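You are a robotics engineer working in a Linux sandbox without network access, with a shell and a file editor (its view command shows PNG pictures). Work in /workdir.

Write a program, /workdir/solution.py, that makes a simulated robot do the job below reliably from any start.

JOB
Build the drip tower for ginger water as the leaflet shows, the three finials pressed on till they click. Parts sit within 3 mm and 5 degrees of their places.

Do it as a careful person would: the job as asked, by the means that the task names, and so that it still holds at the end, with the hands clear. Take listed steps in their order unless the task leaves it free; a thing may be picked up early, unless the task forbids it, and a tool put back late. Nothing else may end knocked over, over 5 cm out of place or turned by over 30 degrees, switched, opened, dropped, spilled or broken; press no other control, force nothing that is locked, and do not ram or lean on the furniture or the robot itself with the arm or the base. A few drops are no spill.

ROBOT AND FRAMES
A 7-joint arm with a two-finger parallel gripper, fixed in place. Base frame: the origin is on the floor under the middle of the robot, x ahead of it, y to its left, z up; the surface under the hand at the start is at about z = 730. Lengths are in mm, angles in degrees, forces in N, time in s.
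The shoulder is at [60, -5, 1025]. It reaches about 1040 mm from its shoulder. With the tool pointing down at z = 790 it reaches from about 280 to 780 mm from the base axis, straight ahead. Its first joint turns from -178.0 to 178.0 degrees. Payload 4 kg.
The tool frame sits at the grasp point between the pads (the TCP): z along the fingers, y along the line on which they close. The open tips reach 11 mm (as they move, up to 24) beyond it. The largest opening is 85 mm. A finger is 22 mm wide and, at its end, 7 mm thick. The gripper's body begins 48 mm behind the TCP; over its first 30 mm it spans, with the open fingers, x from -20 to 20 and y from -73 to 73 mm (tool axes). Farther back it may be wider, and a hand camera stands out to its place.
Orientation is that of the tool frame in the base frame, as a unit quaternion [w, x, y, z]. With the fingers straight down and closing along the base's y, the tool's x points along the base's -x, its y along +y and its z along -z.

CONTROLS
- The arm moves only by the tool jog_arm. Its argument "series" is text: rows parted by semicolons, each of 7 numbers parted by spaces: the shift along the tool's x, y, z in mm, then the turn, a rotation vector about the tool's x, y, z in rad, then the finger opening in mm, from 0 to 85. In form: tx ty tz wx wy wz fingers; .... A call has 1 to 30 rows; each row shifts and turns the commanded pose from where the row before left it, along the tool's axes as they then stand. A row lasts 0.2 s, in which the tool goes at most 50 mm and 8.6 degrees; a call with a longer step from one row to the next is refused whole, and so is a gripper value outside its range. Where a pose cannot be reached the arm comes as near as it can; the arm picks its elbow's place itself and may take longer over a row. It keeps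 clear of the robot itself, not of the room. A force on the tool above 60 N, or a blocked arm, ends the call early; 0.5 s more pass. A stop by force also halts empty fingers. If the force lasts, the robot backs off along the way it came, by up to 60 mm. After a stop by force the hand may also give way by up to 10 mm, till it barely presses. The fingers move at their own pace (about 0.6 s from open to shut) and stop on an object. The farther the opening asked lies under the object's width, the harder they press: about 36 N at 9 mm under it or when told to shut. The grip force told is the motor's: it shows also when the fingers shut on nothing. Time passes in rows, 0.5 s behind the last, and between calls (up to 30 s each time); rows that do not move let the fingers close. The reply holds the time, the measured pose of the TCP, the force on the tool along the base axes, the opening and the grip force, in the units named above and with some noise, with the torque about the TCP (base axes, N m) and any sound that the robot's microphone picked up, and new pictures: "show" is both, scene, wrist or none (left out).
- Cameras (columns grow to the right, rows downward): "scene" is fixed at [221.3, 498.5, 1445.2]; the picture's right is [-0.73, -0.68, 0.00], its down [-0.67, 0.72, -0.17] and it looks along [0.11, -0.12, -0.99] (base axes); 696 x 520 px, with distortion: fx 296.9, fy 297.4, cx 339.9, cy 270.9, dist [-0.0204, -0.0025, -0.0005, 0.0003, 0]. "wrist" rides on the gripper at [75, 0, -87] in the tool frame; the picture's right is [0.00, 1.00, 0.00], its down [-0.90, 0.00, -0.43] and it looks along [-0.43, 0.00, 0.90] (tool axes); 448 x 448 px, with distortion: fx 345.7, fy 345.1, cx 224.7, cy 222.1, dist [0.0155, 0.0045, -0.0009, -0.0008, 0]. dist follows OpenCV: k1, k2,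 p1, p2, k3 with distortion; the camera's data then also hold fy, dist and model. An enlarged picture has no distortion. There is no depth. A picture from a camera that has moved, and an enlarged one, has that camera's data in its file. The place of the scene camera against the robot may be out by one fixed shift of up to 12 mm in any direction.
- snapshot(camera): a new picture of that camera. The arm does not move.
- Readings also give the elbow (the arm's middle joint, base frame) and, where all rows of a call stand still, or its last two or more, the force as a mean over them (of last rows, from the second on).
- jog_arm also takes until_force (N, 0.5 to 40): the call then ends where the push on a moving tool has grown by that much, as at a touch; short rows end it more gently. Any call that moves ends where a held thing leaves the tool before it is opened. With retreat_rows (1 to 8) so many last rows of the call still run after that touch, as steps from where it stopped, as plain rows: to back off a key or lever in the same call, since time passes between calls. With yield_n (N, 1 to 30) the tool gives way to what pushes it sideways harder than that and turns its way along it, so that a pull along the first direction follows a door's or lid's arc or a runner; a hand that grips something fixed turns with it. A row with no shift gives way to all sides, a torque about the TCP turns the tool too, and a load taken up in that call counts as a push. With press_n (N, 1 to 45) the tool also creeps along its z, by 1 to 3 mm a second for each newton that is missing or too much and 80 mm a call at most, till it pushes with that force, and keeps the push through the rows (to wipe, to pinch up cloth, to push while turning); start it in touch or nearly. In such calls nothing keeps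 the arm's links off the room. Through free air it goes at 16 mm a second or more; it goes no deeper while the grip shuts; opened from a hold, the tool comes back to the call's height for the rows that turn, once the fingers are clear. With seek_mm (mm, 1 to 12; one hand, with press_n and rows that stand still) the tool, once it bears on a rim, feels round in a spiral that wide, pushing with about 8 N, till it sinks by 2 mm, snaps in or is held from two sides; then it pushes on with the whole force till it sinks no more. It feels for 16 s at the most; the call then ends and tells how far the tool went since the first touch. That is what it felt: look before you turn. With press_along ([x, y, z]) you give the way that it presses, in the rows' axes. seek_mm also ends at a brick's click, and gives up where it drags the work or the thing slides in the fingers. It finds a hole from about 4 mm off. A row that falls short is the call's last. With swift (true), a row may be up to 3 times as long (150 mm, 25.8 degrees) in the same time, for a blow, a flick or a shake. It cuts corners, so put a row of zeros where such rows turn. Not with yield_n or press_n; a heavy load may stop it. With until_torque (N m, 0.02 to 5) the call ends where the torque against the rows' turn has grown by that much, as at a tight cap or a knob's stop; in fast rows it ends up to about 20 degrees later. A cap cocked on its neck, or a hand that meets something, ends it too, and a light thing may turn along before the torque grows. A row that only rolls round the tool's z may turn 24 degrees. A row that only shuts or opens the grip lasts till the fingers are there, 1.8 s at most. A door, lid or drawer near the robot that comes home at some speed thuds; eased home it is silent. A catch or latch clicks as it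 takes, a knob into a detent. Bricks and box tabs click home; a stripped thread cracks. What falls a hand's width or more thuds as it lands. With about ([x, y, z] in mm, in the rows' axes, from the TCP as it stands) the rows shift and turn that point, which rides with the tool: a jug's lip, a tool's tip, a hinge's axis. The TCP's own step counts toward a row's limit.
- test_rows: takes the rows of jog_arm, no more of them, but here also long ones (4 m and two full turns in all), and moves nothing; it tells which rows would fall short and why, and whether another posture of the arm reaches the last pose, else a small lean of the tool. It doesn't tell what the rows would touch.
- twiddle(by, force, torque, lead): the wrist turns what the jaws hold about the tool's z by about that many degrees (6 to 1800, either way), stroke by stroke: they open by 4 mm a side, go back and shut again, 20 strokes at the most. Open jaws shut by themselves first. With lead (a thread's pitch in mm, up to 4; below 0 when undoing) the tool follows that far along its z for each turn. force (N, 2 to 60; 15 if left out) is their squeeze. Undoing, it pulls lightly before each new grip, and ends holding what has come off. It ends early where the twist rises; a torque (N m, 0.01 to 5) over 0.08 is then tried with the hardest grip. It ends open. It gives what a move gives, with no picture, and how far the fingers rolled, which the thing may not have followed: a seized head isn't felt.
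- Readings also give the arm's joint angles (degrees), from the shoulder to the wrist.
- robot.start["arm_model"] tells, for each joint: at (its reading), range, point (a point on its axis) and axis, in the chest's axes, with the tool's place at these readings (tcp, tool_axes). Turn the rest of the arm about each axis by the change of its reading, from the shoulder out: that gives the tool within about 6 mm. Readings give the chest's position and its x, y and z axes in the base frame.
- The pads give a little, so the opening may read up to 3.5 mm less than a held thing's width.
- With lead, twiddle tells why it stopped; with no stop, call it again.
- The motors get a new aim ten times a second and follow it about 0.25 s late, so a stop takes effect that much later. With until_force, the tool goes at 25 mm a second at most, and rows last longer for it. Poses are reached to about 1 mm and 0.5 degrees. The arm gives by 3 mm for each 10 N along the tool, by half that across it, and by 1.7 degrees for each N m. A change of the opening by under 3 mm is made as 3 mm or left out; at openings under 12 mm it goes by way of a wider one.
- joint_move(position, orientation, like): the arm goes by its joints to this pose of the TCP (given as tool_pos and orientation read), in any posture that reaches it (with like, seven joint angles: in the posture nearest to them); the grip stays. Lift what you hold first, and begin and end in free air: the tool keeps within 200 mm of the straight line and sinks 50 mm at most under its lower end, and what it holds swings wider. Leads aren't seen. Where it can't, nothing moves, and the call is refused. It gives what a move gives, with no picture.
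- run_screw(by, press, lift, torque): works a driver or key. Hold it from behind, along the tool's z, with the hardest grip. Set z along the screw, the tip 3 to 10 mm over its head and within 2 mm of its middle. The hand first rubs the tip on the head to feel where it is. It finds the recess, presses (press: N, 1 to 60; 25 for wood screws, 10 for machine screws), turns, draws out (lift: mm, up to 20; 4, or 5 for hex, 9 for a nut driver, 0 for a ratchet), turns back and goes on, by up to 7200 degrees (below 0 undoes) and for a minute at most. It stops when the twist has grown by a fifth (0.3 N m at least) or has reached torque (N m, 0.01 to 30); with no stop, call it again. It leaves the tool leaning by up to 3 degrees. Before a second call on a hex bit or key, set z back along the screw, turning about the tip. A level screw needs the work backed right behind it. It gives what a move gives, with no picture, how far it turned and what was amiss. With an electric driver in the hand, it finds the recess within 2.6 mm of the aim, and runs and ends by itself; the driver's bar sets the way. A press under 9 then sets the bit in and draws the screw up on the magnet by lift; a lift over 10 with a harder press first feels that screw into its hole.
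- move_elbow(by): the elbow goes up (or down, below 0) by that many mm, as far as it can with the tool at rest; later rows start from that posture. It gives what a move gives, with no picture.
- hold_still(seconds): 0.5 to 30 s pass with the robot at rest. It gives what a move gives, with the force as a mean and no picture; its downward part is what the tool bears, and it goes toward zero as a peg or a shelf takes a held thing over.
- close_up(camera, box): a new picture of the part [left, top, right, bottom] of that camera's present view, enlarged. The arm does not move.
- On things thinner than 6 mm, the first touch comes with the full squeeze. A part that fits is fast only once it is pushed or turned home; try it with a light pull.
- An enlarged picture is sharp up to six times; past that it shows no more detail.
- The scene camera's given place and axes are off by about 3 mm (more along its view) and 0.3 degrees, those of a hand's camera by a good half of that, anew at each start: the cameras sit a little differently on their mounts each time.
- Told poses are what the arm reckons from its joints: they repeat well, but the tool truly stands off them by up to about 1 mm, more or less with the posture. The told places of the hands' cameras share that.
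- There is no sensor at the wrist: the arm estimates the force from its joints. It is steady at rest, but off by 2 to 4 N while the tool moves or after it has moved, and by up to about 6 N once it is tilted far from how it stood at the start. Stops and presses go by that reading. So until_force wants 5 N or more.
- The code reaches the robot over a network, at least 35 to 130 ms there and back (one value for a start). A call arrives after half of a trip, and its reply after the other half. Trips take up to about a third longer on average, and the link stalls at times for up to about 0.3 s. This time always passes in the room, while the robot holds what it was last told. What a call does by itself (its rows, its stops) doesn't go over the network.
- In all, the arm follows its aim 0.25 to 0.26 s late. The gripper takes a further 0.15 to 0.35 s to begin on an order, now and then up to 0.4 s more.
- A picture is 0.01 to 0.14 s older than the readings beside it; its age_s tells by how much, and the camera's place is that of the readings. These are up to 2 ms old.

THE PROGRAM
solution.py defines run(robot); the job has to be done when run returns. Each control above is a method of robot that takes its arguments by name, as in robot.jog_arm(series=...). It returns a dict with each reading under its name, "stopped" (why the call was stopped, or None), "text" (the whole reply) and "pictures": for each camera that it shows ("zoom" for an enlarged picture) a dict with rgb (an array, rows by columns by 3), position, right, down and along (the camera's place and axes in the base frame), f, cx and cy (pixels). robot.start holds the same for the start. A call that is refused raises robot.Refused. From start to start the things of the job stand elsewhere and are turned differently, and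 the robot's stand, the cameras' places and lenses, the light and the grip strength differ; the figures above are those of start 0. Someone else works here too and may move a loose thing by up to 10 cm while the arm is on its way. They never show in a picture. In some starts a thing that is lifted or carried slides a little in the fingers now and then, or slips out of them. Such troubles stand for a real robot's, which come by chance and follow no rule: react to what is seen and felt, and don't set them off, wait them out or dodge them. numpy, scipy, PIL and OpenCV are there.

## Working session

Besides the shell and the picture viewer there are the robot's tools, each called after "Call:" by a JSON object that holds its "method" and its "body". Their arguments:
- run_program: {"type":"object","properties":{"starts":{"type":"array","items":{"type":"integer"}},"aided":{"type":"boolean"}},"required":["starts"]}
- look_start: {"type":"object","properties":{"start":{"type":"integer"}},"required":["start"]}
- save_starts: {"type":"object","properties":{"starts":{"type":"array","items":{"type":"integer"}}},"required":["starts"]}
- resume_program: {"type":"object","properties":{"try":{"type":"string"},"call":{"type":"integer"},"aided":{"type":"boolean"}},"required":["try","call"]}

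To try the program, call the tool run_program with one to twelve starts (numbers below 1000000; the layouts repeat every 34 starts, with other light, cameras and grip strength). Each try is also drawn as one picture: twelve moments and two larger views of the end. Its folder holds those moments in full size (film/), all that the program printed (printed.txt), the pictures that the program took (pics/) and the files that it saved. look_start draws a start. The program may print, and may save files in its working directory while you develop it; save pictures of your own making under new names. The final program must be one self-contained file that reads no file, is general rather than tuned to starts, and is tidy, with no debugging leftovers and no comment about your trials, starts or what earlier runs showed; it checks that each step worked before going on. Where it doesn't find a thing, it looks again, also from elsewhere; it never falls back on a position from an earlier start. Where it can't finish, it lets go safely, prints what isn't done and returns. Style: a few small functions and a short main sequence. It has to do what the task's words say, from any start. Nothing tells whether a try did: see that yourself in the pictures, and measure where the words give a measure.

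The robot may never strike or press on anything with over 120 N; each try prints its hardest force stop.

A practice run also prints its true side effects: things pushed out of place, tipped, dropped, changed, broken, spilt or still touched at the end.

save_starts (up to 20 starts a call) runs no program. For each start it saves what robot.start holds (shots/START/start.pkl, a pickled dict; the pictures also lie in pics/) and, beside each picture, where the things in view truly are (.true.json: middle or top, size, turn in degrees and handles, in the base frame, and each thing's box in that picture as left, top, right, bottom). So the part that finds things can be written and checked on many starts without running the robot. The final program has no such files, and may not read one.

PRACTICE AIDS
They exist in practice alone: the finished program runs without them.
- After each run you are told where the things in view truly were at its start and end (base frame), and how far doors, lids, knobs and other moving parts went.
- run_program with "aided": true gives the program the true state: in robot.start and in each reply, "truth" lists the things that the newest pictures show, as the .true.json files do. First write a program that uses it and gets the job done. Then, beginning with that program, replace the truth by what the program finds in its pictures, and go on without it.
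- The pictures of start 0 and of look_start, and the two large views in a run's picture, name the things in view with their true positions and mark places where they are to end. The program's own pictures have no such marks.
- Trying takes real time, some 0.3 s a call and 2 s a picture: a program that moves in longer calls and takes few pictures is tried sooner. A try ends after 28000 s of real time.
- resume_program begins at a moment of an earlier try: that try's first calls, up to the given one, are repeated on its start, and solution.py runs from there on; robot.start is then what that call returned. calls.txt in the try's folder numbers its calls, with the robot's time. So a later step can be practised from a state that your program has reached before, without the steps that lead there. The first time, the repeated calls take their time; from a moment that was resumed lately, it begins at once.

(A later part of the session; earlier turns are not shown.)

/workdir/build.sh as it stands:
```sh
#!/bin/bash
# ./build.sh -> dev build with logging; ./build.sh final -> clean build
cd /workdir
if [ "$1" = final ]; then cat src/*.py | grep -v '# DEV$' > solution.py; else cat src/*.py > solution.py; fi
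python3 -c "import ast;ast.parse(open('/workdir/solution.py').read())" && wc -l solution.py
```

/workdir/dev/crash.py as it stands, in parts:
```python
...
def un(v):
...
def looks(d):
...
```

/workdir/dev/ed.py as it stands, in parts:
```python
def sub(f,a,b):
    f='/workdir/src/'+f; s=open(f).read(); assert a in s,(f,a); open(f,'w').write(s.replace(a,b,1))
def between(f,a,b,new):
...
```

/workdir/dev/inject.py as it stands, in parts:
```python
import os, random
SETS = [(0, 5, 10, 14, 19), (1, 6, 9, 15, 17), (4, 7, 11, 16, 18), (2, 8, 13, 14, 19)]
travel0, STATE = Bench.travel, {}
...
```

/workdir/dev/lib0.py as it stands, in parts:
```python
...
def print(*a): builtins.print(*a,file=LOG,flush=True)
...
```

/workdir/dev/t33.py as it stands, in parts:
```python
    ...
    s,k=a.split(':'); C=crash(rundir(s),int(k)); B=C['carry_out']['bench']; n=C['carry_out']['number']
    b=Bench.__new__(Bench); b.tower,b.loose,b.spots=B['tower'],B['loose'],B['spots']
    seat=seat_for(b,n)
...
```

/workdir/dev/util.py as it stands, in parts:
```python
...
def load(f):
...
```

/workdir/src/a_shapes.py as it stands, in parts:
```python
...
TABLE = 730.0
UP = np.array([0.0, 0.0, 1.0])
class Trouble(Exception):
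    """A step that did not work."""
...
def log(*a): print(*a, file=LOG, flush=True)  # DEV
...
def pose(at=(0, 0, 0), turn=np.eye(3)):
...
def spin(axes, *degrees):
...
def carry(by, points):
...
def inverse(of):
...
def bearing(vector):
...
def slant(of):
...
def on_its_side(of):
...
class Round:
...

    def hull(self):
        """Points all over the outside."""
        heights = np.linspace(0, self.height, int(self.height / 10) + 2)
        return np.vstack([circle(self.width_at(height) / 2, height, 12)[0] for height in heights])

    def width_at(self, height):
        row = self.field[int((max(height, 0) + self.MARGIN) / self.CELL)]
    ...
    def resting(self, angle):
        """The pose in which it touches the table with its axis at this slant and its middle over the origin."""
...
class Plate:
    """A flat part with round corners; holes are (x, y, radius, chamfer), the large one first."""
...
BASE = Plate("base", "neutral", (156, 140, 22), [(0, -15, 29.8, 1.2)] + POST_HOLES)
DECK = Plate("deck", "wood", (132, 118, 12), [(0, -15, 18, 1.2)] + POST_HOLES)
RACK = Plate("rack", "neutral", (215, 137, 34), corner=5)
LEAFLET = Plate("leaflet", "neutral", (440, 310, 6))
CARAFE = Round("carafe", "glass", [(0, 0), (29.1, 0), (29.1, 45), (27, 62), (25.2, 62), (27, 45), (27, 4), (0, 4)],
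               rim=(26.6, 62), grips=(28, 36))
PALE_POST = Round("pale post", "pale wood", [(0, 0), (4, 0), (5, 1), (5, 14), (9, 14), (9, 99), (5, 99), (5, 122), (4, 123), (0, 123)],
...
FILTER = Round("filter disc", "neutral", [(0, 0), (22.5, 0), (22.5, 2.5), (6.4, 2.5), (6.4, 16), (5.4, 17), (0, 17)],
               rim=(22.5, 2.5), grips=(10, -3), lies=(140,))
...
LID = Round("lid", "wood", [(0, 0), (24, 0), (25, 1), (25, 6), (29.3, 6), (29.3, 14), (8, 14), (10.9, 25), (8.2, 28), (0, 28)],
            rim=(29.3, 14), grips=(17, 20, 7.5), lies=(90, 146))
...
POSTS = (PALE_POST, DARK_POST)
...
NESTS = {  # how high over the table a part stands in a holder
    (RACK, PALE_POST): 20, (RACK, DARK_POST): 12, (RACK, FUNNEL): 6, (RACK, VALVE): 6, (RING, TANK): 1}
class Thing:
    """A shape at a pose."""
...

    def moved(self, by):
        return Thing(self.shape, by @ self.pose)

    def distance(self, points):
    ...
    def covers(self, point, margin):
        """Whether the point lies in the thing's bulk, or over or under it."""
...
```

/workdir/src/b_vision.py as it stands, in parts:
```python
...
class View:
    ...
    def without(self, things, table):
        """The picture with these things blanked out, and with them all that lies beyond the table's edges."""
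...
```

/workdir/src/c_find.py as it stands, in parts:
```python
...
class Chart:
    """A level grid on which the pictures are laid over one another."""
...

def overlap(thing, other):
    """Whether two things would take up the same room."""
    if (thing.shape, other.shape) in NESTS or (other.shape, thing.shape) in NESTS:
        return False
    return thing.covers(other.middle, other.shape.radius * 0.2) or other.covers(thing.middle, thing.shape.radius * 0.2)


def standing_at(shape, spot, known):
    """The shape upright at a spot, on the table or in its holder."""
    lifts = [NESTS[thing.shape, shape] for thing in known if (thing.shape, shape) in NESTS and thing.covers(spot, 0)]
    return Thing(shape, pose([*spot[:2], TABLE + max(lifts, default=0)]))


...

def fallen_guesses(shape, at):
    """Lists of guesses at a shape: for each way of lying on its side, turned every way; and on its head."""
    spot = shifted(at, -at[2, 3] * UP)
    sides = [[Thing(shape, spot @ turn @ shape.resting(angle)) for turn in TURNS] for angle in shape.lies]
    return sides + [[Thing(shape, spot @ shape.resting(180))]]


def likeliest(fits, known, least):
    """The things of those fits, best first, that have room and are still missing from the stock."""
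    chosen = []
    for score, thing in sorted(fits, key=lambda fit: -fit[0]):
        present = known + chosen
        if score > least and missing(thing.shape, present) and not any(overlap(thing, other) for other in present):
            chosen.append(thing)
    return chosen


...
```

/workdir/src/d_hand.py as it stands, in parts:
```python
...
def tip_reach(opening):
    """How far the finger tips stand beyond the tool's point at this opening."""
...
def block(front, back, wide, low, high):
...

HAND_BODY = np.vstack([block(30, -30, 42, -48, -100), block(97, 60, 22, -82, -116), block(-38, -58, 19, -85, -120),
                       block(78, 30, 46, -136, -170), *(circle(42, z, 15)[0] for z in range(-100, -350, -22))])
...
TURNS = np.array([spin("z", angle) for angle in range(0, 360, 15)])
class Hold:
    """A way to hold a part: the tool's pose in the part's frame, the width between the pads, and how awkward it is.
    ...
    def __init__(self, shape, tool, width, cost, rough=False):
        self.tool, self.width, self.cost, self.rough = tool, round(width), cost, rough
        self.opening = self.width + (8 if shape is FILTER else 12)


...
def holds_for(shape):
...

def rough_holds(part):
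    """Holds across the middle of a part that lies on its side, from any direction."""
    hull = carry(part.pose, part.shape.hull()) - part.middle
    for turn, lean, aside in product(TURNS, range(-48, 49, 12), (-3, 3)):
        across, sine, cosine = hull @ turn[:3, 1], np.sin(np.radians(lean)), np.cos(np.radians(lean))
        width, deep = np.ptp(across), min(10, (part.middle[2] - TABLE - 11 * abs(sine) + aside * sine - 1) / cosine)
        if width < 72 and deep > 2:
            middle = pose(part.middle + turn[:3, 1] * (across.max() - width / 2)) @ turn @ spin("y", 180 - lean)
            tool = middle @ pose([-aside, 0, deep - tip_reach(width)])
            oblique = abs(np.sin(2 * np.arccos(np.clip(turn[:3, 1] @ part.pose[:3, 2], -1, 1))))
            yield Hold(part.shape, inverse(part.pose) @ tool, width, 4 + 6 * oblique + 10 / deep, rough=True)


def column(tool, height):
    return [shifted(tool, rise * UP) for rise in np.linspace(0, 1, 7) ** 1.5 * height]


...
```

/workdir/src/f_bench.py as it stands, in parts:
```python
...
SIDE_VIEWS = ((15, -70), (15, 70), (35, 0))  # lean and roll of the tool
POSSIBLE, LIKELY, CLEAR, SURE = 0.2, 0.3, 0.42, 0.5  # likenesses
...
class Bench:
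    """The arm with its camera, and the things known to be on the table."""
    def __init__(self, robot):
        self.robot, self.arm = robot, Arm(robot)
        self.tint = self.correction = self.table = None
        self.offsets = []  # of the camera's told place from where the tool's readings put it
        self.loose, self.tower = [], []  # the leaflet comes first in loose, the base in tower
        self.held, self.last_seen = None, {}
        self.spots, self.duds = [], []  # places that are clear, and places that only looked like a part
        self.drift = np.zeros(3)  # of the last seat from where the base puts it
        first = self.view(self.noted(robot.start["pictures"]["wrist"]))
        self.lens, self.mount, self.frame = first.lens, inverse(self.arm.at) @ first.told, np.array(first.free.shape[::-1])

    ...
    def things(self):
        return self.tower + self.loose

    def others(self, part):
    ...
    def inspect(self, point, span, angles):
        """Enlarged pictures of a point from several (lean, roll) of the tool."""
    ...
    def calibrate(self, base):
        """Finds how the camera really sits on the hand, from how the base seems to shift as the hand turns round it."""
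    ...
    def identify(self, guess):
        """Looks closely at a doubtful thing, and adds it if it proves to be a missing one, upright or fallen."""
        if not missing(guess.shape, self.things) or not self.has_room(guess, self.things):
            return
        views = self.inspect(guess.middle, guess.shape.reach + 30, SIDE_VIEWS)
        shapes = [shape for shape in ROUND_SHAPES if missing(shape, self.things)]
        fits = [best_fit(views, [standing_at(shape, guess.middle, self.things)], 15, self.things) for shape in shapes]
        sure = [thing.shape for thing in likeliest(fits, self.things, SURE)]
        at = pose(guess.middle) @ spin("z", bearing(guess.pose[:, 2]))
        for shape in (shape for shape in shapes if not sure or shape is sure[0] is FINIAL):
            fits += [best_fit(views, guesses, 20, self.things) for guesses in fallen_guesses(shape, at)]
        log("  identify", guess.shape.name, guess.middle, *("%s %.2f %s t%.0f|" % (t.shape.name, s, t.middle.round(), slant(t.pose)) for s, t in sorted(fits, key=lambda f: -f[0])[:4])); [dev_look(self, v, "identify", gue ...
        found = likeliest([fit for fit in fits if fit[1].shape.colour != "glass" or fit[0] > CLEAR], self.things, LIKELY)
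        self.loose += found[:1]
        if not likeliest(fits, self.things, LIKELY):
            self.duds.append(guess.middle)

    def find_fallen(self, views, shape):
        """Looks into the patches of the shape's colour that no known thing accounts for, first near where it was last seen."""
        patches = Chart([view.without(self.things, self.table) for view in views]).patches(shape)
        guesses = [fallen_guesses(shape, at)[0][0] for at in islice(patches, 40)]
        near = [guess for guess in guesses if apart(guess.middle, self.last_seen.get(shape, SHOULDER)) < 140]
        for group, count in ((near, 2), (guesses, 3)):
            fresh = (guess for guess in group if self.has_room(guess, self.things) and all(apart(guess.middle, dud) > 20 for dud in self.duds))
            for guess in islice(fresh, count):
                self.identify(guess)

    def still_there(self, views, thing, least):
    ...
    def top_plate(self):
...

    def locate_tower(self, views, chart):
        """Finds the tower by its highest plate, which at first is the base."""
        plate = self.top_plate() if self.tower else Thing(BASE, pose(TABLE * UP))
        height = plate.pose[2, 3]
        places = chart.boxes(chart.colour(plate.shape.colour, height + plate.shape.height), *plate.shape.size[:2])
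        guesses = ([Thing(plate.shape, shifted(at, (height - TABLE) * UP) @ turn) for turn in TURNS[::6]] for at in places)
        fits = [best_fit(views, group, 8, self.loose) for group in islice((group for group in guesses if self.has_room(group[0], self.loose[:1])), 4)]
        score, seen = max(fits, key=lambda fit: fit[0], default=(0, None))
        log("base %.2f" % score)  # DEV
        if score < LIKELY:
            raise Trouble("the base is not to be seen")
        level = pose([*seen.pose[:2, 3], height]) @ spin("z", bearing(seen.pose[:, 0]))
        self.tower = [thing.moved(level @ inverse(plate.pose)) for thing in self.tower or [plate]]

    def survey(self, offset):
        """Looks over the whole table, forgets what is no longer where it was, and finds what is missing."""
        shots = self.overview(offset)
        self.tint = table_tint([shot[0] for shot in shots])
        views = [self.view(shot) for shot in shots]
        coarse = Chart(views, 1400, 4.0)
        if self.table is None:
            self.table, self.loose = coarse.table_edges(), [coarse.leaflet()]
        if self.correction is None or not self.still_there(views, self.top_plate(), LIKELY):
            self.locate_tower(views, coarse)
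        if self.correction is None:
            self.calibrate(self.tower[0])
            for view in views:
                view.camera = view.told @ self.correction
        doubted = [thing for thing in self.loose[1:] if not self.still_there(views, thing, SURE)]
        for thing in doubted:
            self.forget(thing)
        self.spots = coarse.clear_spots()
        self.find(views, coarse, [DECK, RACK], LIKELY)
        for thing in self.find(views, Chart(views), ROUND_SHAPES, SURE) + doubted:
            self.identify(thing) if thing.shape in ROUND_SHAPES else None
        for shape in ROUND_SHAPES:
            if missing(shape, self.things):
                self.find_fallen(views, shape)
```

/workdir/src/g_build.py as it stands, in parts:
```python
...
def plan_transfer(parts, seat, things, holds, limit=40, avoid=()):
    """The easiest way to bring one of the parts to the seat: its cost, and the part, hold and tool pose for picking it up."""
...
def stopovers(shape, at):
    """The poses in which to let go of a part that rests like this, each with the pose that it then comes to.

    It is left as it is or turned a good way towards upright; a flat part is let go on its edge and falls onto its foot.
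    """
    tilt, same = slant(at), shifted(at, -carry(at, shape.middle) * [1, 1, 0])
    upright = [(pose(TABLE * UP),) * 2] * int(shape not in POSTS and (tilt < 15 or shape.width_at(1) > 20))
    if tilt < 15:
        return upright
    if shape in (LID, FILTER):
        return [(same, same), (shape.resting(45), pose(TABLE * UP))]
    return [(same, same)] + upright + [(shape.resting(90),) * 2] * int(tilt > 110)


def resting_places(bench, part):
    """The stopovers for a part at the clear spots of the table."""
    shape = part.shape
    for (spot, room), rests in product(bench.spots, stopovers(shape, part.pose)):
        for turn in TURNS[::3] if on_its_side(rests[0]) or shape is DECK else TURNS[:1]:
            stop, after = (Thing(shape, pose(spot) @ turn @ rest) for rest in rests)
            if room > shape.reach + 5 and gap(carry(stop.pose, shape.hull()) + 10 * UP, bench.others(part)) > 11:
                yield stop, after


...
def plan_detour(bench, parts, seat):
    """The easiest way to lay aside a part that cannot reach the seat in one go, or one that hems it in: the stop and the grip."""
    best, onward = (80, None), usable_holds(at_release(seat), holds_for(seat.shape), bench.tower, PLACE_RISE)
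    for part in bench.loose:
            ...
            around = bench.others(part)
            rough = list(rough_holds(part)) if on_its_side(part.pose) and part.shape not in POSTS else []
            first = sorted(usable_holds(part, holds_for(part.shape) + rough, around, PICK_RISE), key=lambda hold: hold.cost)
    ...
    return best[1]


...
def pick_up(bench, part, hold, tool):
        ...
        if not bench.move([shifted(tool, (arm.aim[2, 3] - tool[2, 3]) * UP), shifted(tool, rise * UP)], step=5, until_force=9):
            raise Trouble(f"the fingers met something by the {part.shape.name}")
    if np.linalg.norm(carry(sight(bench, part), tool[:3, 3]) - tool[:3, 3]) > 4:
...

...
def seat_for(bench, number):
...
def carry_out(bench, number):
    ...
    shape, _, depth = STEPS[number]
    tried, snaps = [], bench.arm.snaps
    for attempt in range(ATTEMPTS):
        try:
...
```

View /workdir/v/a.png

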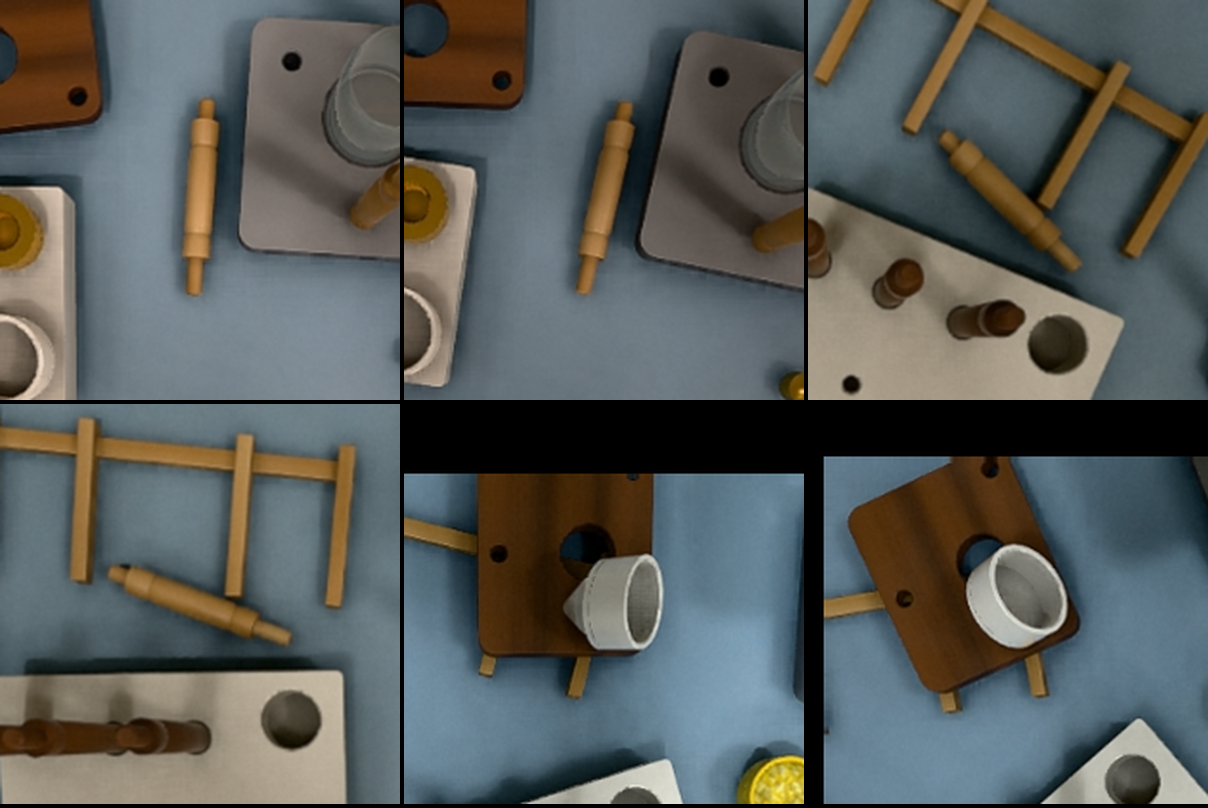

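```bash
cd /workdir/dev && cat t19.py | head -40; python3 - <<'E'
from ed import *
# shapes
sub('a_shapes.py','''LEAFLET = Plate("leaflet", "neutral", (440, 310, 6))
''','''LEAFLET = Plate("leaflet", "neutral", (440, 310, 6))
BUMP = Plate("bump", "neutral", (10, 10, 40), corner=2)  # stands for something unseen that a finger tip has met
''')
sub('a_shapes.py','''    def moved(self, by):
        return Thing(self.shape, by @ self.pose)
''','''    def hull(self):
        return carry(self.pose, self.shape.hull())

    def moved(self, by):
        return Thing(self.shape, by @ self.pose)
''')
import re
for f in ('b_vision.py','c_find.py','d_hand.py','f_bench.py','g_build.py'):
    p='/workdir/src/'+f; s=open(p).read()
    s=re.sub(r'carry\(([\w.]+)\.pose, \1\.shape\.hull\(\)\)',r'\1.hull()',s); s=s.replace('carry(stop.pose, shape.hull())','stop.hull()'); open(p,'w').write(s)
# overlap / floors
between('c_find.py','def overlap','\n\ndef standing_at','''def floor_lift(spot, known):
    """How high over the table the highest plate at a spot has its top."""
    plates = [thing for thing in known if thing.shape in (BASE, DECK, RACK) and thing.covers(spot, 0)]
    return max((plate.middle[2] + plate.shape.height / 2 - TABLE for plate in plates), default=0)


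def overlap(thing, other):
    """Whether two things would take up the same room, rather than one rest in or on the other."""
    for holder, part in ((thing, other), (other, thing)):
        on_top = holder.shape in (BASE, DECK, RACK) and isinstance(part.shape, Round) and part.hull()[:, 2].min() > holder.middle[2]
        if on_top or (holder.shape, part.shape) in NESTS:
            return False
    return thing.covers(other.middle, other.shape.radius * 0.2) or other.covers(thing.middle, thing.shape.radius * 0.2)
''')
between('c_find.py','def fallen_guesses','\n\ndef likeliest','''def fallen_guesses(shape, spot, known):
    """Lists of guesses at a shape that fell at a spot: for each way of lying, turned every way; on its head; on a plate."""
    at = pose([*spot[:2], floor_lift(spot, known)])
    sides = [[Thing(shape, at @ turn @ shape.resting(angle)) for turn in TURNS] for angle in shape.lies]
    return sides + [[Thing(shape, at @ shape.resting(angle))] for angle in ((180, 0) if at[2, 3] else (180,))]
''')
sub('f_bench.py','''        at = pose(guess.middle) @ spin("z", bearing(guess.pose[:, 2]))
''','')
sub('f_bench.py','for guesses in fallen_guesses(shape, at)]','for guesses in fallen_guesses(shape, guess.middle, self.things)]')
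between('f_bench.py','        patches = Chart([view.without','        near = [guess','''        backdrops = [thing for thing in self.things if thing.shape in (BASE, DECK, RACK) and thing.shape.colour not in shape.colour]
        hidden = [thing for thing in self.things if thing not in backdrops or shape.colour == "glass"]
        patches = Chart([view.without(hidden, self.table) for view in views]).patches(shape)
        guesses = [fallen_guesses(shape, at[:3, 3], self.things)[0][0] for at in islice(patches, 40)]
''')
sub('f_bench.py','for group, count in ((near, 2), (guesses, 3)):','for group, count in ((near, 3), (guesses, 3)):')
# tower
between('f_bench.py','    def locate_tower','        height = plate.pose','''    def locate_tower(self, views):
        """Finds the tower by its highest plate, which at first is the base."""
        plate, chart = self.top_plate() if self.tower else Thing(BASE, pose(TABLE * UP)), Chart(views, 1400, 4.0)
''')
sub('f_bench.py','''        if self.correction is None or not self.still_there(views, self.top_plate(), LIKELY):
            self.locate_tower(views, coarse)
        if self.correction is None:
            self.calibrate(self.tower[0])
            for view in views:
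                view.camera = view.told @ self.correction
''','''        if self.correction is None:
            self.locate_tower(views)
            self.calibrate(self.tower[0])
            for view in views:
                view.camera = view.told @ self.correction
        elif not self.still_there(views, self.top_plate(), SURE):
            self.locate_tower(views + self.inspect(self.top_plate().middle, 300, SIDE_VIEWS))
''')
# bumps
sub('f_bench.py','''        self.spots, self.duds = [], []  # places that are clear, and places that only looked like a part
''','''        self.spots, self.duds = [], []  # places that are clear, and places that only looked like a part
        self.bumps = []
''')
sub('f_bench.py','return self.tower + self.loose\n','return self.tower + self.loose + self.bumps\n')
sub('g_build.py','''            raise Trouble(f"the fingers met something by the {part.shape.name}")''','''            tips = carry(arm.at, [[0, side * (hold.opening / 2 + 4), tip_reach(hold.opening)] for side in (1, -1)])
            bench.bumps += [Thing(BUMP, pose(tip - BUMP.height * UP)) for tip in tips]
            raise Trouble(f"the fingers met something by the {part.shape.name}")''')
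sub('g_build.py','''    tried, snaps = [], bench.arm.snaps
''','''    tried, snaps, bench.bumps = [], bench.arm.snaps, []
''')
# holds
sub('d_hand.py','self.opening = self.width + (8 if shape is FILTER else 12)','self.opening = self.width + (7 if rough else 8 if shape is FILTER else 12)')
between('d_hand.py','def rough_holds','\n\ndef column','''def rough_holds(part):
    """Holds on a part that lies on its side: anywhere across a post, else across the middle from any direction."""
    hull, heading = part.hull() - part.middle, spin("z", bearing(part.pose[:, 2]))
    turns, offsets = (TURNS[::12], range(-45, 46, 15)) if part.shape in POSTS else (TURNS, [0])
    for turn, offset, lean, aside in product(heading @ turns, offsets, range(-48, 49, 12), (-3, 3)):
        across, sine, cosine = hull @ turn[:3, 1], np.sin(np.radians(lean)), np.cos(np.radians(lean))
        width, deep = np.ptp(across), min(10, (-hull[:, 2].min() - 11 * abs(sine) + aside * sine - 2) / cosine)
        if width < 76 and deep > 2:
            middle = pose(part.middle) @ turn @ pose([offset, across.max() - width / 2, 0]) @ spin("y", 180 - lean)
            tool = inverse(part.pose) @ middle @ pose([-aside, 0, deep - tip_reach(width)])
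            oblique = abs(np.sin(2 * np.radians(bearing(turn[:, 0]) - bearing(heading[:, 0]))))
            yield Hold(part.shape, tool, width, 4 + 6 * oblique + 10 / deep + abs(offset) / 30, rough=True)
''')
sub('d_hand.py','block(97, 60, 22, -82, -116), block(-38, -58, 19, -85, -120),','block(101, 58, 26, -79, -120), block(-38, -63, 23, -81, -124),')
sub('g_build.py','''            rough = list(rough_holds(part)) if on_its_side(part.pose) and part.shape not in POSTS else []''','''            rough = list(rough_holds(part)) if on_its_side(part.pose) else []''')
between('g_build.py','    tilt, same = slant(at)','\n\ndef resting_places','''    tilt, upright = slant(at), pose(TABLE * UP)
    standing = [(upright, upright)] * int(shape not in POSTS and (tilt < 15 or shape.width_at(1) > 20))
    if tilt < 15:
        return standing
    same = [(shape.resting(tilt),) * 2]
    if shape in (LID, FILTER):
        return same + [(shape.resting(45), upright)]
    return same + standing + [(shape.resting(90),) * 2] * int(tilt > 110)
''')
E
cd .. && ./build.sh; cd dev; (python3 t33.py 5:1 29:1 & python3 t33.py 27:2 9:1; wait)
```

```text
from crash import *
LOG=sys.stdout
import data; data.LOG=sys.stdout
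for a in sys.argv[1:]:
    s,k=map(int,a.split(':'))
    C=crash(rundir(s),k); f=C['fetch']; B=f['bench']; seat=f['seat']
    b=Bench.__new__(Bench); b.tower,b.loose=B['tower'],B['loose']; parts=[t for t in b.loose if t.shape is seat.shape]
    b.spots=B.get('spots') or Chart(surveys(rundir(s))[0](),(600,150),800,4.0).clear_spots()
    print(s,[(x[:2].tolist(),round(r)) for x,r in b.spots])
    t=time.time(); c,g=plan_transfer(parts,seat,b.things); print('direct %.1f'%c,g and (180-slant(g[2]),180-slant(g[1].tool)),'%.1fs'%(time.time()-t))
    t=time.time(); d=plan_detour(b,parts,seat); print(d and (180-slant(d[1][2]),180-slant(d[1][1].tool)),'%.1fs'%(time.time()-t))
1600 solution.pyTraceback (most recent call last):
  File "/workdir/dev/t33.py", line 10, in <module>
    c,g=plan_transfer(parts,seat,b.things,holds_for(seat.shape),(14,25,40,40)[rnd])
                                 ^^^^^^^^
  File "/workdir/src/f_bench.py", line 47, in things
    return self.tower + self.loose + self.bumps
                                     ^^^^^^^^^^
AttributeError: 'Bench' object has no attribute 'bumps'
Traceback (most recent call last):
  File "/workdir/dev/t33.py", line 10, in <module>
    c,g=plan_transfer(parts,seat,b.things,holds_for(seat.shape),(14,25,40,40)[rnd])
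                                 ^^^^^^^^
  File "/workdir/src/f_bench.py", line 47, in things
    return self.tower + self.loose + self.bumps
                                     ^^^^^^^^^^
AttributeError: 'Bench' object has no attribute 'bumps'
```

```bash
cd /workdir/dev && sed -i "s/b.tower,b.loose,b.spots=B\['tower'\],B\['loose'\],B\['spots'\]/b.tower,b.loose,b.spots,b.bumps=B['tower'],B['loose'],B['spots'],[]/" t33.py && cat > t34.py <<'E'
from crash import *
# plan costs for every step of finished runs
for d in sys.argv[1:]:
    L=un(pickle.load(open('/workdir/runs/'+d+'/looks.pkl','rb'))); out=[]; seen=set()
    for l in L:
        n=len(l['tower'])-1
        if l['tag']=='sight' and n not in seen and n<20:
            seen.add(n); b=Bench.__new__(Bench); b.tower,b.loose,b.bumps=l['tower'],l['loose'],[]
            seat=seat_for(b,n); parts=[t for t in b.loose if t.shape is seat.shape]
            c,g=plan_transfer(parts,seat,b.things,holds_for(seat.shape),25); out.append('%2.0f'%c)
    old=[l.split()[-1] for l in open('/workdir/runs/'+d+'/log.txt') if l.startswith('plan cost')]
    print('%-12s'%d,*out,'| old max',max(map(float,old)),flush=True)
E
(python3 t33.py 5:1 29:1 & python3 t33.py 27:2 9:1; wait); (python3 t34.py 033_start10 033_start13 033_start14 033_start15 033_start21 033_start23 027_start17 027_start8 027_start26 & python3 t34.py 034_start24 034_start25 034_start28 034_start30 035_start31 028_start6 028_start11 028_start12 027_start2; wait)
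```

```text
5:1 pale post [438.9 382.9 739.4] t90 -> [574.  502.  739.2] t90 rough True w 18 cost 6.9 tilt 0 17s
5:1 direct 13.7 tilt 26 lean 64
29:1 ginger basket [887.9 133.4 756.9] t90 -> [358.  414.  757.1] t90 rough True w 46 cost 8.0 tilt 34 28s
29:1 direct 9.4 tilt 50 lean 40
27:2 finial [ 401.5 -345.   740.4] t89 -> [618.  242.  740.8] t89 rough True w 24 cost 9.9 tilt 24 59s
27:2 direct 14.0 tilt 17 lean 72
9:1 pale post [365.6 440.3 739.5] t90 -> [302.  678.  739.2] t90 rough False w 18 cost 1.9 tilt 2 17s
9:1 direct 13.5 tilt 26 lean 64
033_start10   0  0  0  0  2  0  2  0  0  1  0  0  0  3  0  1  1  0  0  1 | old max 3.3
034_start24   0  0  1  0  2  0  2  1  0  1  0  0  0  4  0  1  5  0  0  0 | old max 4.7
033_start13   0  0  0  0  2  0  2  0  0  1  0  0  0  3  0  0  0  0  0  0 | old max 2.6
034_start25   0  0  0  0  2  0  2  0  0  0  0  0  0  2  0  0  1  0  0  0 | old max 2.3
033_start14   0  0  0  0  2  0  2  0  0  5  0  0  0  2  0  0  1  0  0  1 | old max 4.7
034_start28   0  0  0  0  2  0  2  0  3  0  0  0  0  4  0  0  1  0  0  2 | old max 3.5
033_start15   0  0  0  0  2  0  2  5  1  0  0  0  0  4  0  0  1  1  2  1 | old max 4.8
034_start30   0  0  0  0  2  0  6  0  1  5  0  0  0  3  0  0  1  0  0  3 | old max 5.7
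033_start21   0  0  0  0  2  0  2  3  1  1  0  0  0  2  0  0  2  0  0  0 | old max 5.8
035_start31   0  0  0  0  2  0  3  0  0  0  0  0  0  2  0  0  1  0  0  0 | old max 13.1
033_start23   3  0  0  0  2  0  2  0  0  0  0  0  0  3  0  1  2  0  0  0 | old max 3.1
028_start6    0  0  0  0  2  0  2  0  0  0  0  0  0  4  0  0  5  0  0  1 | old max 4.6
027_start17   1  1  1  0  4  1  2  1  2  3  3  3  0 10  6  6  2  3  5  6 | old max 10.5
027_start8    0  0  0  0  2  0  2  0  1  3  0  0  0  4  0  0  1  1  9  1 | old max 8.7
028_start11   0  0  0  0  3  0  9  0  0  1  0  0  0  9  1  1  2  0  0  0 | old max 8.8
027_start26   0  0  0  0  2  0  2  0  0  0  0  0  0  3  0  0  1 25  0  1 | old max 14.0
028_start12   0  0  0  0  2  0  2  0  3  7  0  0  0  2  0  0  1  2  0  5 | old max 7.4
027_start2    0  0  0  0  1  0  2  0  0  0  0  0  0  3  0  0  1  1  0  2 | old max 2.9
```

```bash
cd /workdir && grep -h INJECT runs/035_start*/log.txt; python3 - <<'E'
s=open('dev/inject.py').read()
s=s.replace('SETS = [(0, 5, 10, 14, 19), (1, 6, 9, 15, 17), (4, 7, 11, 16, 18), (2, 8, 13, 14, 19)]','SETS = [(5, 8, 14, 17, 19), (6, 9, 15, 16, 18), (7, 12, 14, 18, 19), (3, 6, 13, 16, 17)]')
open('dev/inject.py','w').write(s)
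E
echo 'PLAN = {}' > dev/plan.txt; ./build.sh && cat dev/plan.txt dev/inject.py >> solution.py
```

```text
INJECT {4, 7, 11, 16, 18} /workdir/runs/035_start1
INJECT {0, 5, 10, 14, 19} /workdir/runs/035_start18
INJECT {0, 5, 10, 14, 19} /workdir/runs/035_start31
INJECT {1, 6, 9, 15, 17} /workdir/runs/035_start32
INJECT {2, 8, 13, 14, 19} /workdir/runs/035_start5
INJECT {1, 6, 9, 15, 17} /workdir/runs/035_start9
1600 solution.py
```

Call:
{"method": "run_program", "body": {"starts": [37,40,46,51,54,56]}}

```text
start 37: the program ran to its end; ended at 2729 s after 1467 calls; force stops 0; side effects: none; picture: runs/036_start37/film.png
truly, at the start (base frame, mm): tower base middle [528.0, 287.0, 741.0], turned -45.0 degrees; pale post middle [201.0, 426.0, 811.0], turned -45.0 degrees; dark post middle [244.0, 470.0, 814.0], turned -45.0 degrees; pale post middle [236.0, 391.0, 811.0], turned -45.0 degrees; dark post middle [280.0, 435.0, 814.0], turned -45.0 degrees; pale post middle [272.0, 355.0, 811.0], turned -45.0 degrees; dark post middle [315.0, 400.0, 814.0], turned -45.0 degrees; tower deck middle [358.0, 641.0, 748.0], turned -106.0 degrees; tower deck middle [436.0, 493.0, 748.0], turned -53.0 degrees; ginger basket middle [421.0, 81.0, 747.0], turned -107.0 degrees; cumin basket middle [759.0, -62.0, 743.0], turned 134.0 degrees; lemon peel basket middle [656.0, 329.0, 743.0], turned 34.0 degrees; carafe middle [591.0, 151.0, 761.0], turned 132.0 degrees; drip funnel middle [585.0, 397.0, 758.0], turned -51.0 degrees; filter disc middle [651.0, -14.0, 738.0], turned 37.0 degrees; drip valve middle [428.0, 217.0, 754.0], turned 22.0 degrees
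truly, at the end (base frame, mm): tower base middle [528.0, 287.0, 741.0], turned -45.0 degrees; dark post middle [560.0, 319.0, 921.0], turned -109.0 degrees; pale post middle [460.0, 292.0, 799.0], turned -104.0 degrees; dark post middle [460.0, 292.0, 921.0], turned -88.0 degrees; pale post middle [533.0, 219.0, 799.0], turned -74.0 degrees; dark post middle [533.0, 219.0, 921.0], turned -74.0 degrees; tower deck middle [528.0, 288.0, 977.0], turned -45.0 degrees; tower deck middle [528.0, 288.0, 843.0], turned -45.0 degrees; ginger basket middle [517.0, 277.0, 888.0], turned -91.0 degrees; cumin basket middle [517.0, 277.0, 912.0], turned 103.0 degrees; lemon peel basket middle [517.0, 277.0, 932.0], turned 79.0 degrees; carafe middle [517.0, 277.0, 779.0], turned 148.0 degrees; drip funnel middle [518.0, 277.0, 849.0], turned 30.0 degrees; drip valve middle [428.0, 217.0, 754.0], turned 22.0 degrees; water tank middle [689.0, 262.0, 759.0], turned 143.0 degrees; tank lid middle [842.0, 61.0, 744.0], turned -17.0 degrees
Trouble: the funnel slipped out of the fingers.
Trouble: the cumin basket slipped out of the fingers.
Trouble: the finial slipped out of the fingers.
Trouble: no finial is to be seen.
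Trouble: the finial shifted between the fingers.
Trouble: no finial is to be seen.
Trouble: no finial is to be seen.
Not done: still to be set are: finial, valve, tank, lid; only 2 of the finials clicked.

start 40: the program ran to its end; ended at 1733 s after 1111 calls; force stops 0; side effects: none; picture: runs/036_start40/film.png
truly, at the start (base frame, mm): tower base middle [478.0, 91.0, 741.0], turned 46.0 degrees; pale post middle [178.0, 339.0, 811.0], turned -46.0 degrees; dark post middle [223.0, 382.0, 814.0], turned -46.0 degrees; pale post middle [212.0, 303.0, 811.0], turned -46.0 degrees; dark post middle [257.0, 346.0, 814.0], turned -46.0 degrees; pale post middle [247.0, 267.0, 811.0], turned -46.0 degrees; dark post middle [292.0, 310.0, 814.0], turned -46.0 degrees; tower deck middle [373.0, 604.0, 745.0], turned -89.0 degrees; tower deck middle [499.0, 333.0, 743.0], turned 8.0 degrees; ginger basket middle [606.0, 225.0, 747.0], turned 131.0 degrees; cumin basket middle [717.0, -240.0, 743.0], turned 90.0 degrees; lemon peel basket middle [726.0, -50.0, 743.0], turned 132.0 degrees; carafe middle [629.0, -8.0, 761.0], turned 31.0 degrees; drip funnel middle [338.0, 145.0, 758.0], turned 131.0 degrees; filter disc middle [801.0, -205.0, 738.0], turned -50.0 degrees; drip valve middle [390.0, 210.0, 754.0], turned -138.0 degrees
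truly, at the end (base frame, mm): tower base middle [478.0, 91.0, 741.0], turned 46.0 degrees; pale post middle [447.0, 122.0, 799.0], turned -120.0 degrees; dark post middle [446.0, 122.0, 921.0], turned -120.0 degrees; dark post middle [475.0, 22.0, 921.0], turned -136.0 degrees; pale post middle [547.0, 97.0, 799.0], turned -95.0 degrees; dark post middle [548.0, 96.0, 921.0], turned -91.0 degrees; tower deck middle [479.0, 91.0, 977.0], turned 46.0 degrees; tower deck middle [479.0, 91.0, 843.0], turned 46.0 degrees; ginger basket middle [489.0, 81.0, 888.0], turned 131.0 degrees; cumin basket middle [489.0, 80.0, 912.0], turned -12.0 degrees; lemon peel basket middle [489.0, 81.0, 932.0], turned 148.0 degrees; carafe middle [491.0, 81.0, 779.0], turned 46.0 degrees; drip funnel middle [489.0, 81.0, 849.0], turned -169.0 degrees; drip valve middle [390.0, 210.0, 754.0], turned -138.0 degrees; water tank middle [550.0, -54.0, 766.0], turned 146.0 degrees; tank lid middle [809.0, -99.0, 744.0], turned 104.0 degrees
Trouble: the funnel slipped out of the fingers.
Trouble: the filter disc slipped out of the fingers.
Trouble: the cumin basket slipped out of the fingers.
Trouble: the finial slipped out of the fingers.
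Trouble: no finial is to be seen.
Trouble: the fingers did not close on the finial.
Trouble: no finial is to be seen.
Trouble: no finial is to be seen.
Not done: still to be set are: finial, valve, tank, lid; only 2 of the finials clicked.

start 46: the program ran to its end; ended at 2437 s after 1245 calls; force stops 0; side effects: drip finial2 on the floor; picture: runs/036_start46/film.png
truly, at the start (base frame, mm): tower base middle [549.0, 308.0, 741.0], turned -43.0 degrees; pale post middle [198.0, 473.0, 811.0], turned -49.0 degrees; dark post middle [245.0, 513.0, 814.0], turned -49.0 degrees; pale post middle [231.0, 435.0, 811.0], turned -49.0 degrees; dark post middle [277.0, 476.0, 814.0], turned -49.0 degrees; pale post middle [264.0, 397.0, 811.0], turned -49.0 degrees; dark post middle [310.0, 438.0, 814.0], turned -49.0 degrees; tower deck middle [352.0, 621.0, 748.0], turned -71.0 degrees; tower deck middle [493.0, 505.0, 748.0], turned -38.0 degrees; ginger basket middle [683.0, 375.0, 747.0], turned -61.0 degrees; cumin basket middle [814.0, 266.0, 743.0], turned -50.0 degrees; lemon peel basket middle [951.0, 71.0, 743.0], turned 124.0 degrees; carafe middle [727.0, 108.0, 761.0], turned -30.0 degrees; drip funnel middle [419.0, 183.0, 758.0], turned 130.0 degrees; filter disc middle [684.0, -22.0, 738.0], turned -88.0 degrees; drip valve middle [468.0, 226.0, 754.0], turned 132.0 degrees
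truly, at the end (base frame, mm): tower base middle [549.0, 308.0, 741.0], turned -43.0 degrees; dark post middle [579.0, 341.0, 921.0], turned -106.0 degrees; pale post middle [481.0, 310.0, 799.0], turned -106.0 degrees; dark post middle [481.0, 310.0, 921.0], turned -104.0 degrees; pale post middle [557.0, 240.0, 800.0], turned -79.0 degrees; dark post middle [557.0, 240.0, 921.0], turned -170.0 degrees; tower deck middle [549.0, 308.0, 977.0], turned -42.0 degrees; tower deck middle [549.0, 308.0, 843.0], turned -43.0 degrees; ginger basket middle [540.0, 298.0, 888.0], turned -4.0 degrees; lemon peel basket middle [540.0, 298.0, 932.0], turned 140.0 degrees; drip funnel middle [539.0, 298.0, 849.0], turned 132.0 degrees; drip valve middle [505.0, 182.0, 748.0], turned 167.0 degrees; water tank middle [530.0, 79.0, 766.0], turned 150.0 degrees; tank lid middle [886.0, 218.0, 744.0], turned 51.0 degrees; finial middle [467.0, 212.0, 740.0], turned 72.0 degrees; finial middle [579.0, 341.0, 994.0], turned -161.0 degrees
Trouble: the ginger basket slipped out of the fingers.
Trouble: the dark post slipped out of the fingers.
Trouble: the finial slipped out of the fingers.
Trouble: the finial slipped out of the fingers.
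Trouble: the fingers met something by the finial.
Trouble: the fingers met something by the finial.
Trouble: the fingers met something by the finial.
Trouble: the fingers met something by the finial.
Not done: still to be set are: finial, finial, valve, tank, lid; only 1 of the finials clicked.

start 51: the program ran to its end; ended at 2939 s after 1662 calls; force stops 0; side effects: none; picture: runs/036_start51/film.png
truly, at the start (base frame, mm): tower base middle [809.0, 94.0, 741.0], turned -142.0 degrees; pale post middle [179.0, 393.0, 811.0], turned -44.0 degrees; dark post middle [222.0, 438.0, 814.0], turned -44.0 degrees; pale post middle [214.0, 358.0, 811.0], turned -44.0 degrees; dark post middle [258.0, 403.0, 814.0], turned -44.0 degrees; pale post middle [250.0, 323.0, 811.0], turned -44.0 degrees; dark post middle [294.0, 368.0, 814.0], turned -44.0 degrees; tower deck middle [276.0, 598.0, 743.0], turned -57.0 degrees; tower deck middle [448.0, 439.0, 748.0], turned 50.0 degrees; ginger basket middle [643.0, 30.0, 747.0], turned 140.0 degrees; cumin basket middle [440.0, 128.0, 743.0], turned -141.0 degrees; lemon peel basket middle [822.0, -99.0, 743.0], turned -170.0 degrees; carafe middle [319.0, 154.0, 761.0], turned -63.0 degrees; drip funnel middle [133.0, 448.0, 758.0], turned 45.0 degrees; filter disc middle [688.0, -125.0, 738.0], turned -69.0 degrees; drip valve middle [608.0, 298.0, 754.0], turned -145.0 degrees
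truly, at the end (base frame, mm): tower base middle [809.0, 94.0, 741.0], turned -142.0 degrees; pale post middle [740.0, 98.0, 799.0], turned -111.0 degrees; dark post middle [740.0, 98.0, 921.0], turned -157.0 degrees; pale post middle [823.0, 162.0, 799.0], turned -111.0 degrees; dark post middle [822.0, 162.0, 921.0], turned -127.0 degrees; tower deck middle [809.0, 95.0, 843.0], turned -143.0 degrees; tower deck middle [809.0, 94.0, 977.0], turned -142.0 degrees; ginger basket middle [801.0, 107.0, 888.0], turned 96.0 degrees; cumin basket middle [800.0, 107.0, 912.0], turned 166.0 degrees; lemon peel basket middle [799.0, 106.0, 932.0], turned -162.0 degrees; carafe middle [799.0, 106.0, 779.0], turned -11.0 degrees; drip funnel middle [800.0, 106.0, 849.0], turned -86.0 degrees; water tank middle [502.0, 223.0, 759.0], turned -120.0 degrees; tank lid middle [559.0, 192.0, 745.0], turned -137.0 degrees; finial middle [740.0, 98.0, 994.0], turned -16.0 degrees; lid middle [346.0, 841.0, 837.0], turned -33.0 degrees
Trouble: the carafe shifted between the fingers.
Trouble: the funnel slipped out of the fingers.
Trouble: the ginger basket slipped out of the fingers.
Trouble: the dark post slipped out of the fingers.
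Trouble: the fingers met something by the dark post.
Trouble: the finial slipped out of the fingers.
Trouble: the tank slipped out of the fingers.
Trouble: no tank is to be seen.
Trouble: no tank is to be seen.
Trouble: no tank is to be seen.
Not done: still to be set are: tank, lid.

start 54: the program ran to its end; ended at 2280 s after 1335 calls; force stops 0; side effects: none; picture: runs/036_start54/film.png
truly, at the start (base frame, mm): tower base middle [653.0, 277.0, 741.0], turned -41.0 degrees; pale post middle [219.0, 419.0, 811.0], turned -53.0 degrees; dark post middle [268.0, 457.0, 814.0], turned -53.0 degrees; pale post middle [249.0, 379.0, 811.0], turned -53.0 degrees; dark post middle [299.0, 417.0, 814.0], turned -53.0 degrees; pale post middle [280.0, 340.0, 811.0], turned -53.0 degrees; dark post middle [329.0, 377.0, 814.0], turned -53.0 degrees; tower deck middle [469.0, 641.0, 736.0], turned 92.0 degrees; tower deck middle [521.0, 446.0, 747.0], turned -141.0 degrees; ginger basket middle [657.0, -53.0, 747.0], turned 73.0 degrees; cumin basket middle [596.0, 151.0, 743.0], turned -76.0 degrees; lemon peel basket middle [865.0, 113.0, 743.0], turned -144.0 degrees; carafe middle [892.0, -19.0, 761.0], turned 150.0 degrees; drip funnel middle [385.0, 186.0, 758.0], turned 131.0 degrees; filter disc middle [539.0, 39.0, 738.0], turned 99.0 degrees; drip valve middle [187.0, 321.0, 754.0], turned -92.0 degrees
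truly, at the end (base frame, mm): tower base middle [653.0, 277.0, 741.0], turned -41.0 degrees; dark post middle [584.0, 277.0, 921.0], turned -95.0 degrees; pale post middle [584.0, 277.0, 799.0], turned -94.0 degrees; dark post middle [663.0, 209.0, 921.0], turned -94.0 degrees; pale post middle [663.0, 209.0, 799.0], turned -94.0 degrees; dark post middle [684.0, 311.0, 921.0], turned -100.0 degrees; tower deck middle [653.0, 277.0, 977.0], turned -42.0 degrees; tower deck middle [654.0, 277.0, 843.0], turned -41.0 degrees; ginger basket middle [643.0, 265.0, 888.0], turned 91.0 degrees; cumin basket middle [643.0, 266.0, 912.0], turned -12.0 degrees; lemon peel basket middle [642.0, 265.0, 932.0], turned -139.0 degrees; carafe middle [643.0, 265.0, 779.0], turned -25.0 degrees; drip funnel middle [643.0, 266.0, 849.0], turned -94.0 degrees; drip valve middle [187.0, 321.0, 754.0], turned -92.0 degrees; water tank middle [707.0, -137.0, 766.0], turned 157.0 degrees; tank lid middle [424.0, 202.0, 745.0], turned 87.0 degrees
Trouble: the carafe is not where it was.
Trouble: the funnel slipped out of the fingers.
Trouble: the cumin basket slipped out of the fingers.
Trouble: the finial slipped out of the fingers.
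Trouble: the fingers did not close on the finial.
Trouble: the fingers did not close on the finial.
Trouble: no finial is to be seen.
Trouble: no finial is to be seen.
Trouble: no finial is to be seen.
Trouble: no finial is to be seen.
Not done: still to be set are: finial, valve, tank, lid; only 2 of the finials clicked.

start 56: the program ran to its end; ended at 879 s after 508 calls; force stops 0; side effects: drip funnel on the floor; picture: runs/036_start56/film.png
truly, at the start (base frame, mm): tower base middle [604.0, 253.0, 741.0], turned -40.0 degrees; pale post middle [229.0, 378.0, 811.0], turned -47.0 degrees; dark post middle [275.0, 420.0, 814.0], turned -47.0 degrees; pale post middle [263.0, 341.0, 811.0], turned -47.0 degrees; dark post middle [309.0, 383.0, 814.0], turned -47.0 degrees; pale post middle [297.0, 304.0, 811.0], turned -47.0 degrees; dark post middle [343.0, 346.0, 814.0], turned -47.0 degrees; tower deck middle [328.0, 625.0, 744.0], turned 26.0 degrees; tower deck middle [501.0, 458.0, 748.0], turned -42.0 degrees; ginger basket middle [743.0, 48.0, 747.0], turned -9.0 degrees; cumin basket middle [647.0, -83.0, 743.0], turned -53.0 degrees; lemon peel basket middle [853.0, 114.0, 743.0], turned 43.0 degrees; carafe middle [577.0, 58.0, 761.0], turned 169.0 degrees; drip funnel middle [236.0, 289.0, 751.0], turned 20.0 degrees; filter disc middle [761.0, -174.0, 738.0], turned 165.0 degrees; drip valve middle [391.0, 309.0, 760.0], turned -47.0 degrees
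truly, at the end (base frame, mm): tower base middle [604.0, 253.0, 741.0], turned -40.0 degrees; pale post middle [633.0, 287.0, 799.0], turned -118.0 degrees; dark post middle [276.0, 420.0, 814.0], turned -48.0 degrees; pale post middle [535.0, 252.0, 800.0], turned -103.0 degrees; dark post middle [310.0, 383.0, 814.0], turned -48.0 degrees; pale post middle [614.0, 185.0, 800.0], turned -72.0 degrees; dark post middle [343.0, 346.0, 814.0], turned -48.0 degrees; tower deck middle [328.0, 625.0, 744.0], turned 26.0 degrees; tower deck middle [603.0, 253.0, 843.0], turned -40.0 degrees; ginger basket middle [743.0, 48.0, 747.0], turned -9.0 degrees; cumin basket middle [647.0, -83.0, 743.0], turned -53.0 degrees; lemon peel basket middle [853.0, 114.0, 743.0], turned 43.0 degrees; carafe middle [595.0, 242.0, 779.0], turned -171.0 degrees; filter disc middle [761.0, -174.0, 738.0], turned 165.0 degrees; drip valve middle [391.0, 309.0, 760.0], turned -48.0 degrees; water tank middle [457.0, 106.0, 766.0], turned -53.0 degrees
Trouble: the funnel slipped out of the fingers.
Trouble: no funnel is to be seen.
Trouble: no funnel is to be seen.
Trouble: no funnel is to be seen.
Not done: still to be set are: funnel, filter disc, ginger basket, cumin basket, lemon peel basket, dark post, dark post, dark post, deck, finial, finial, finial, valve, tank, lid; only 0 of the finials clicked.
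```

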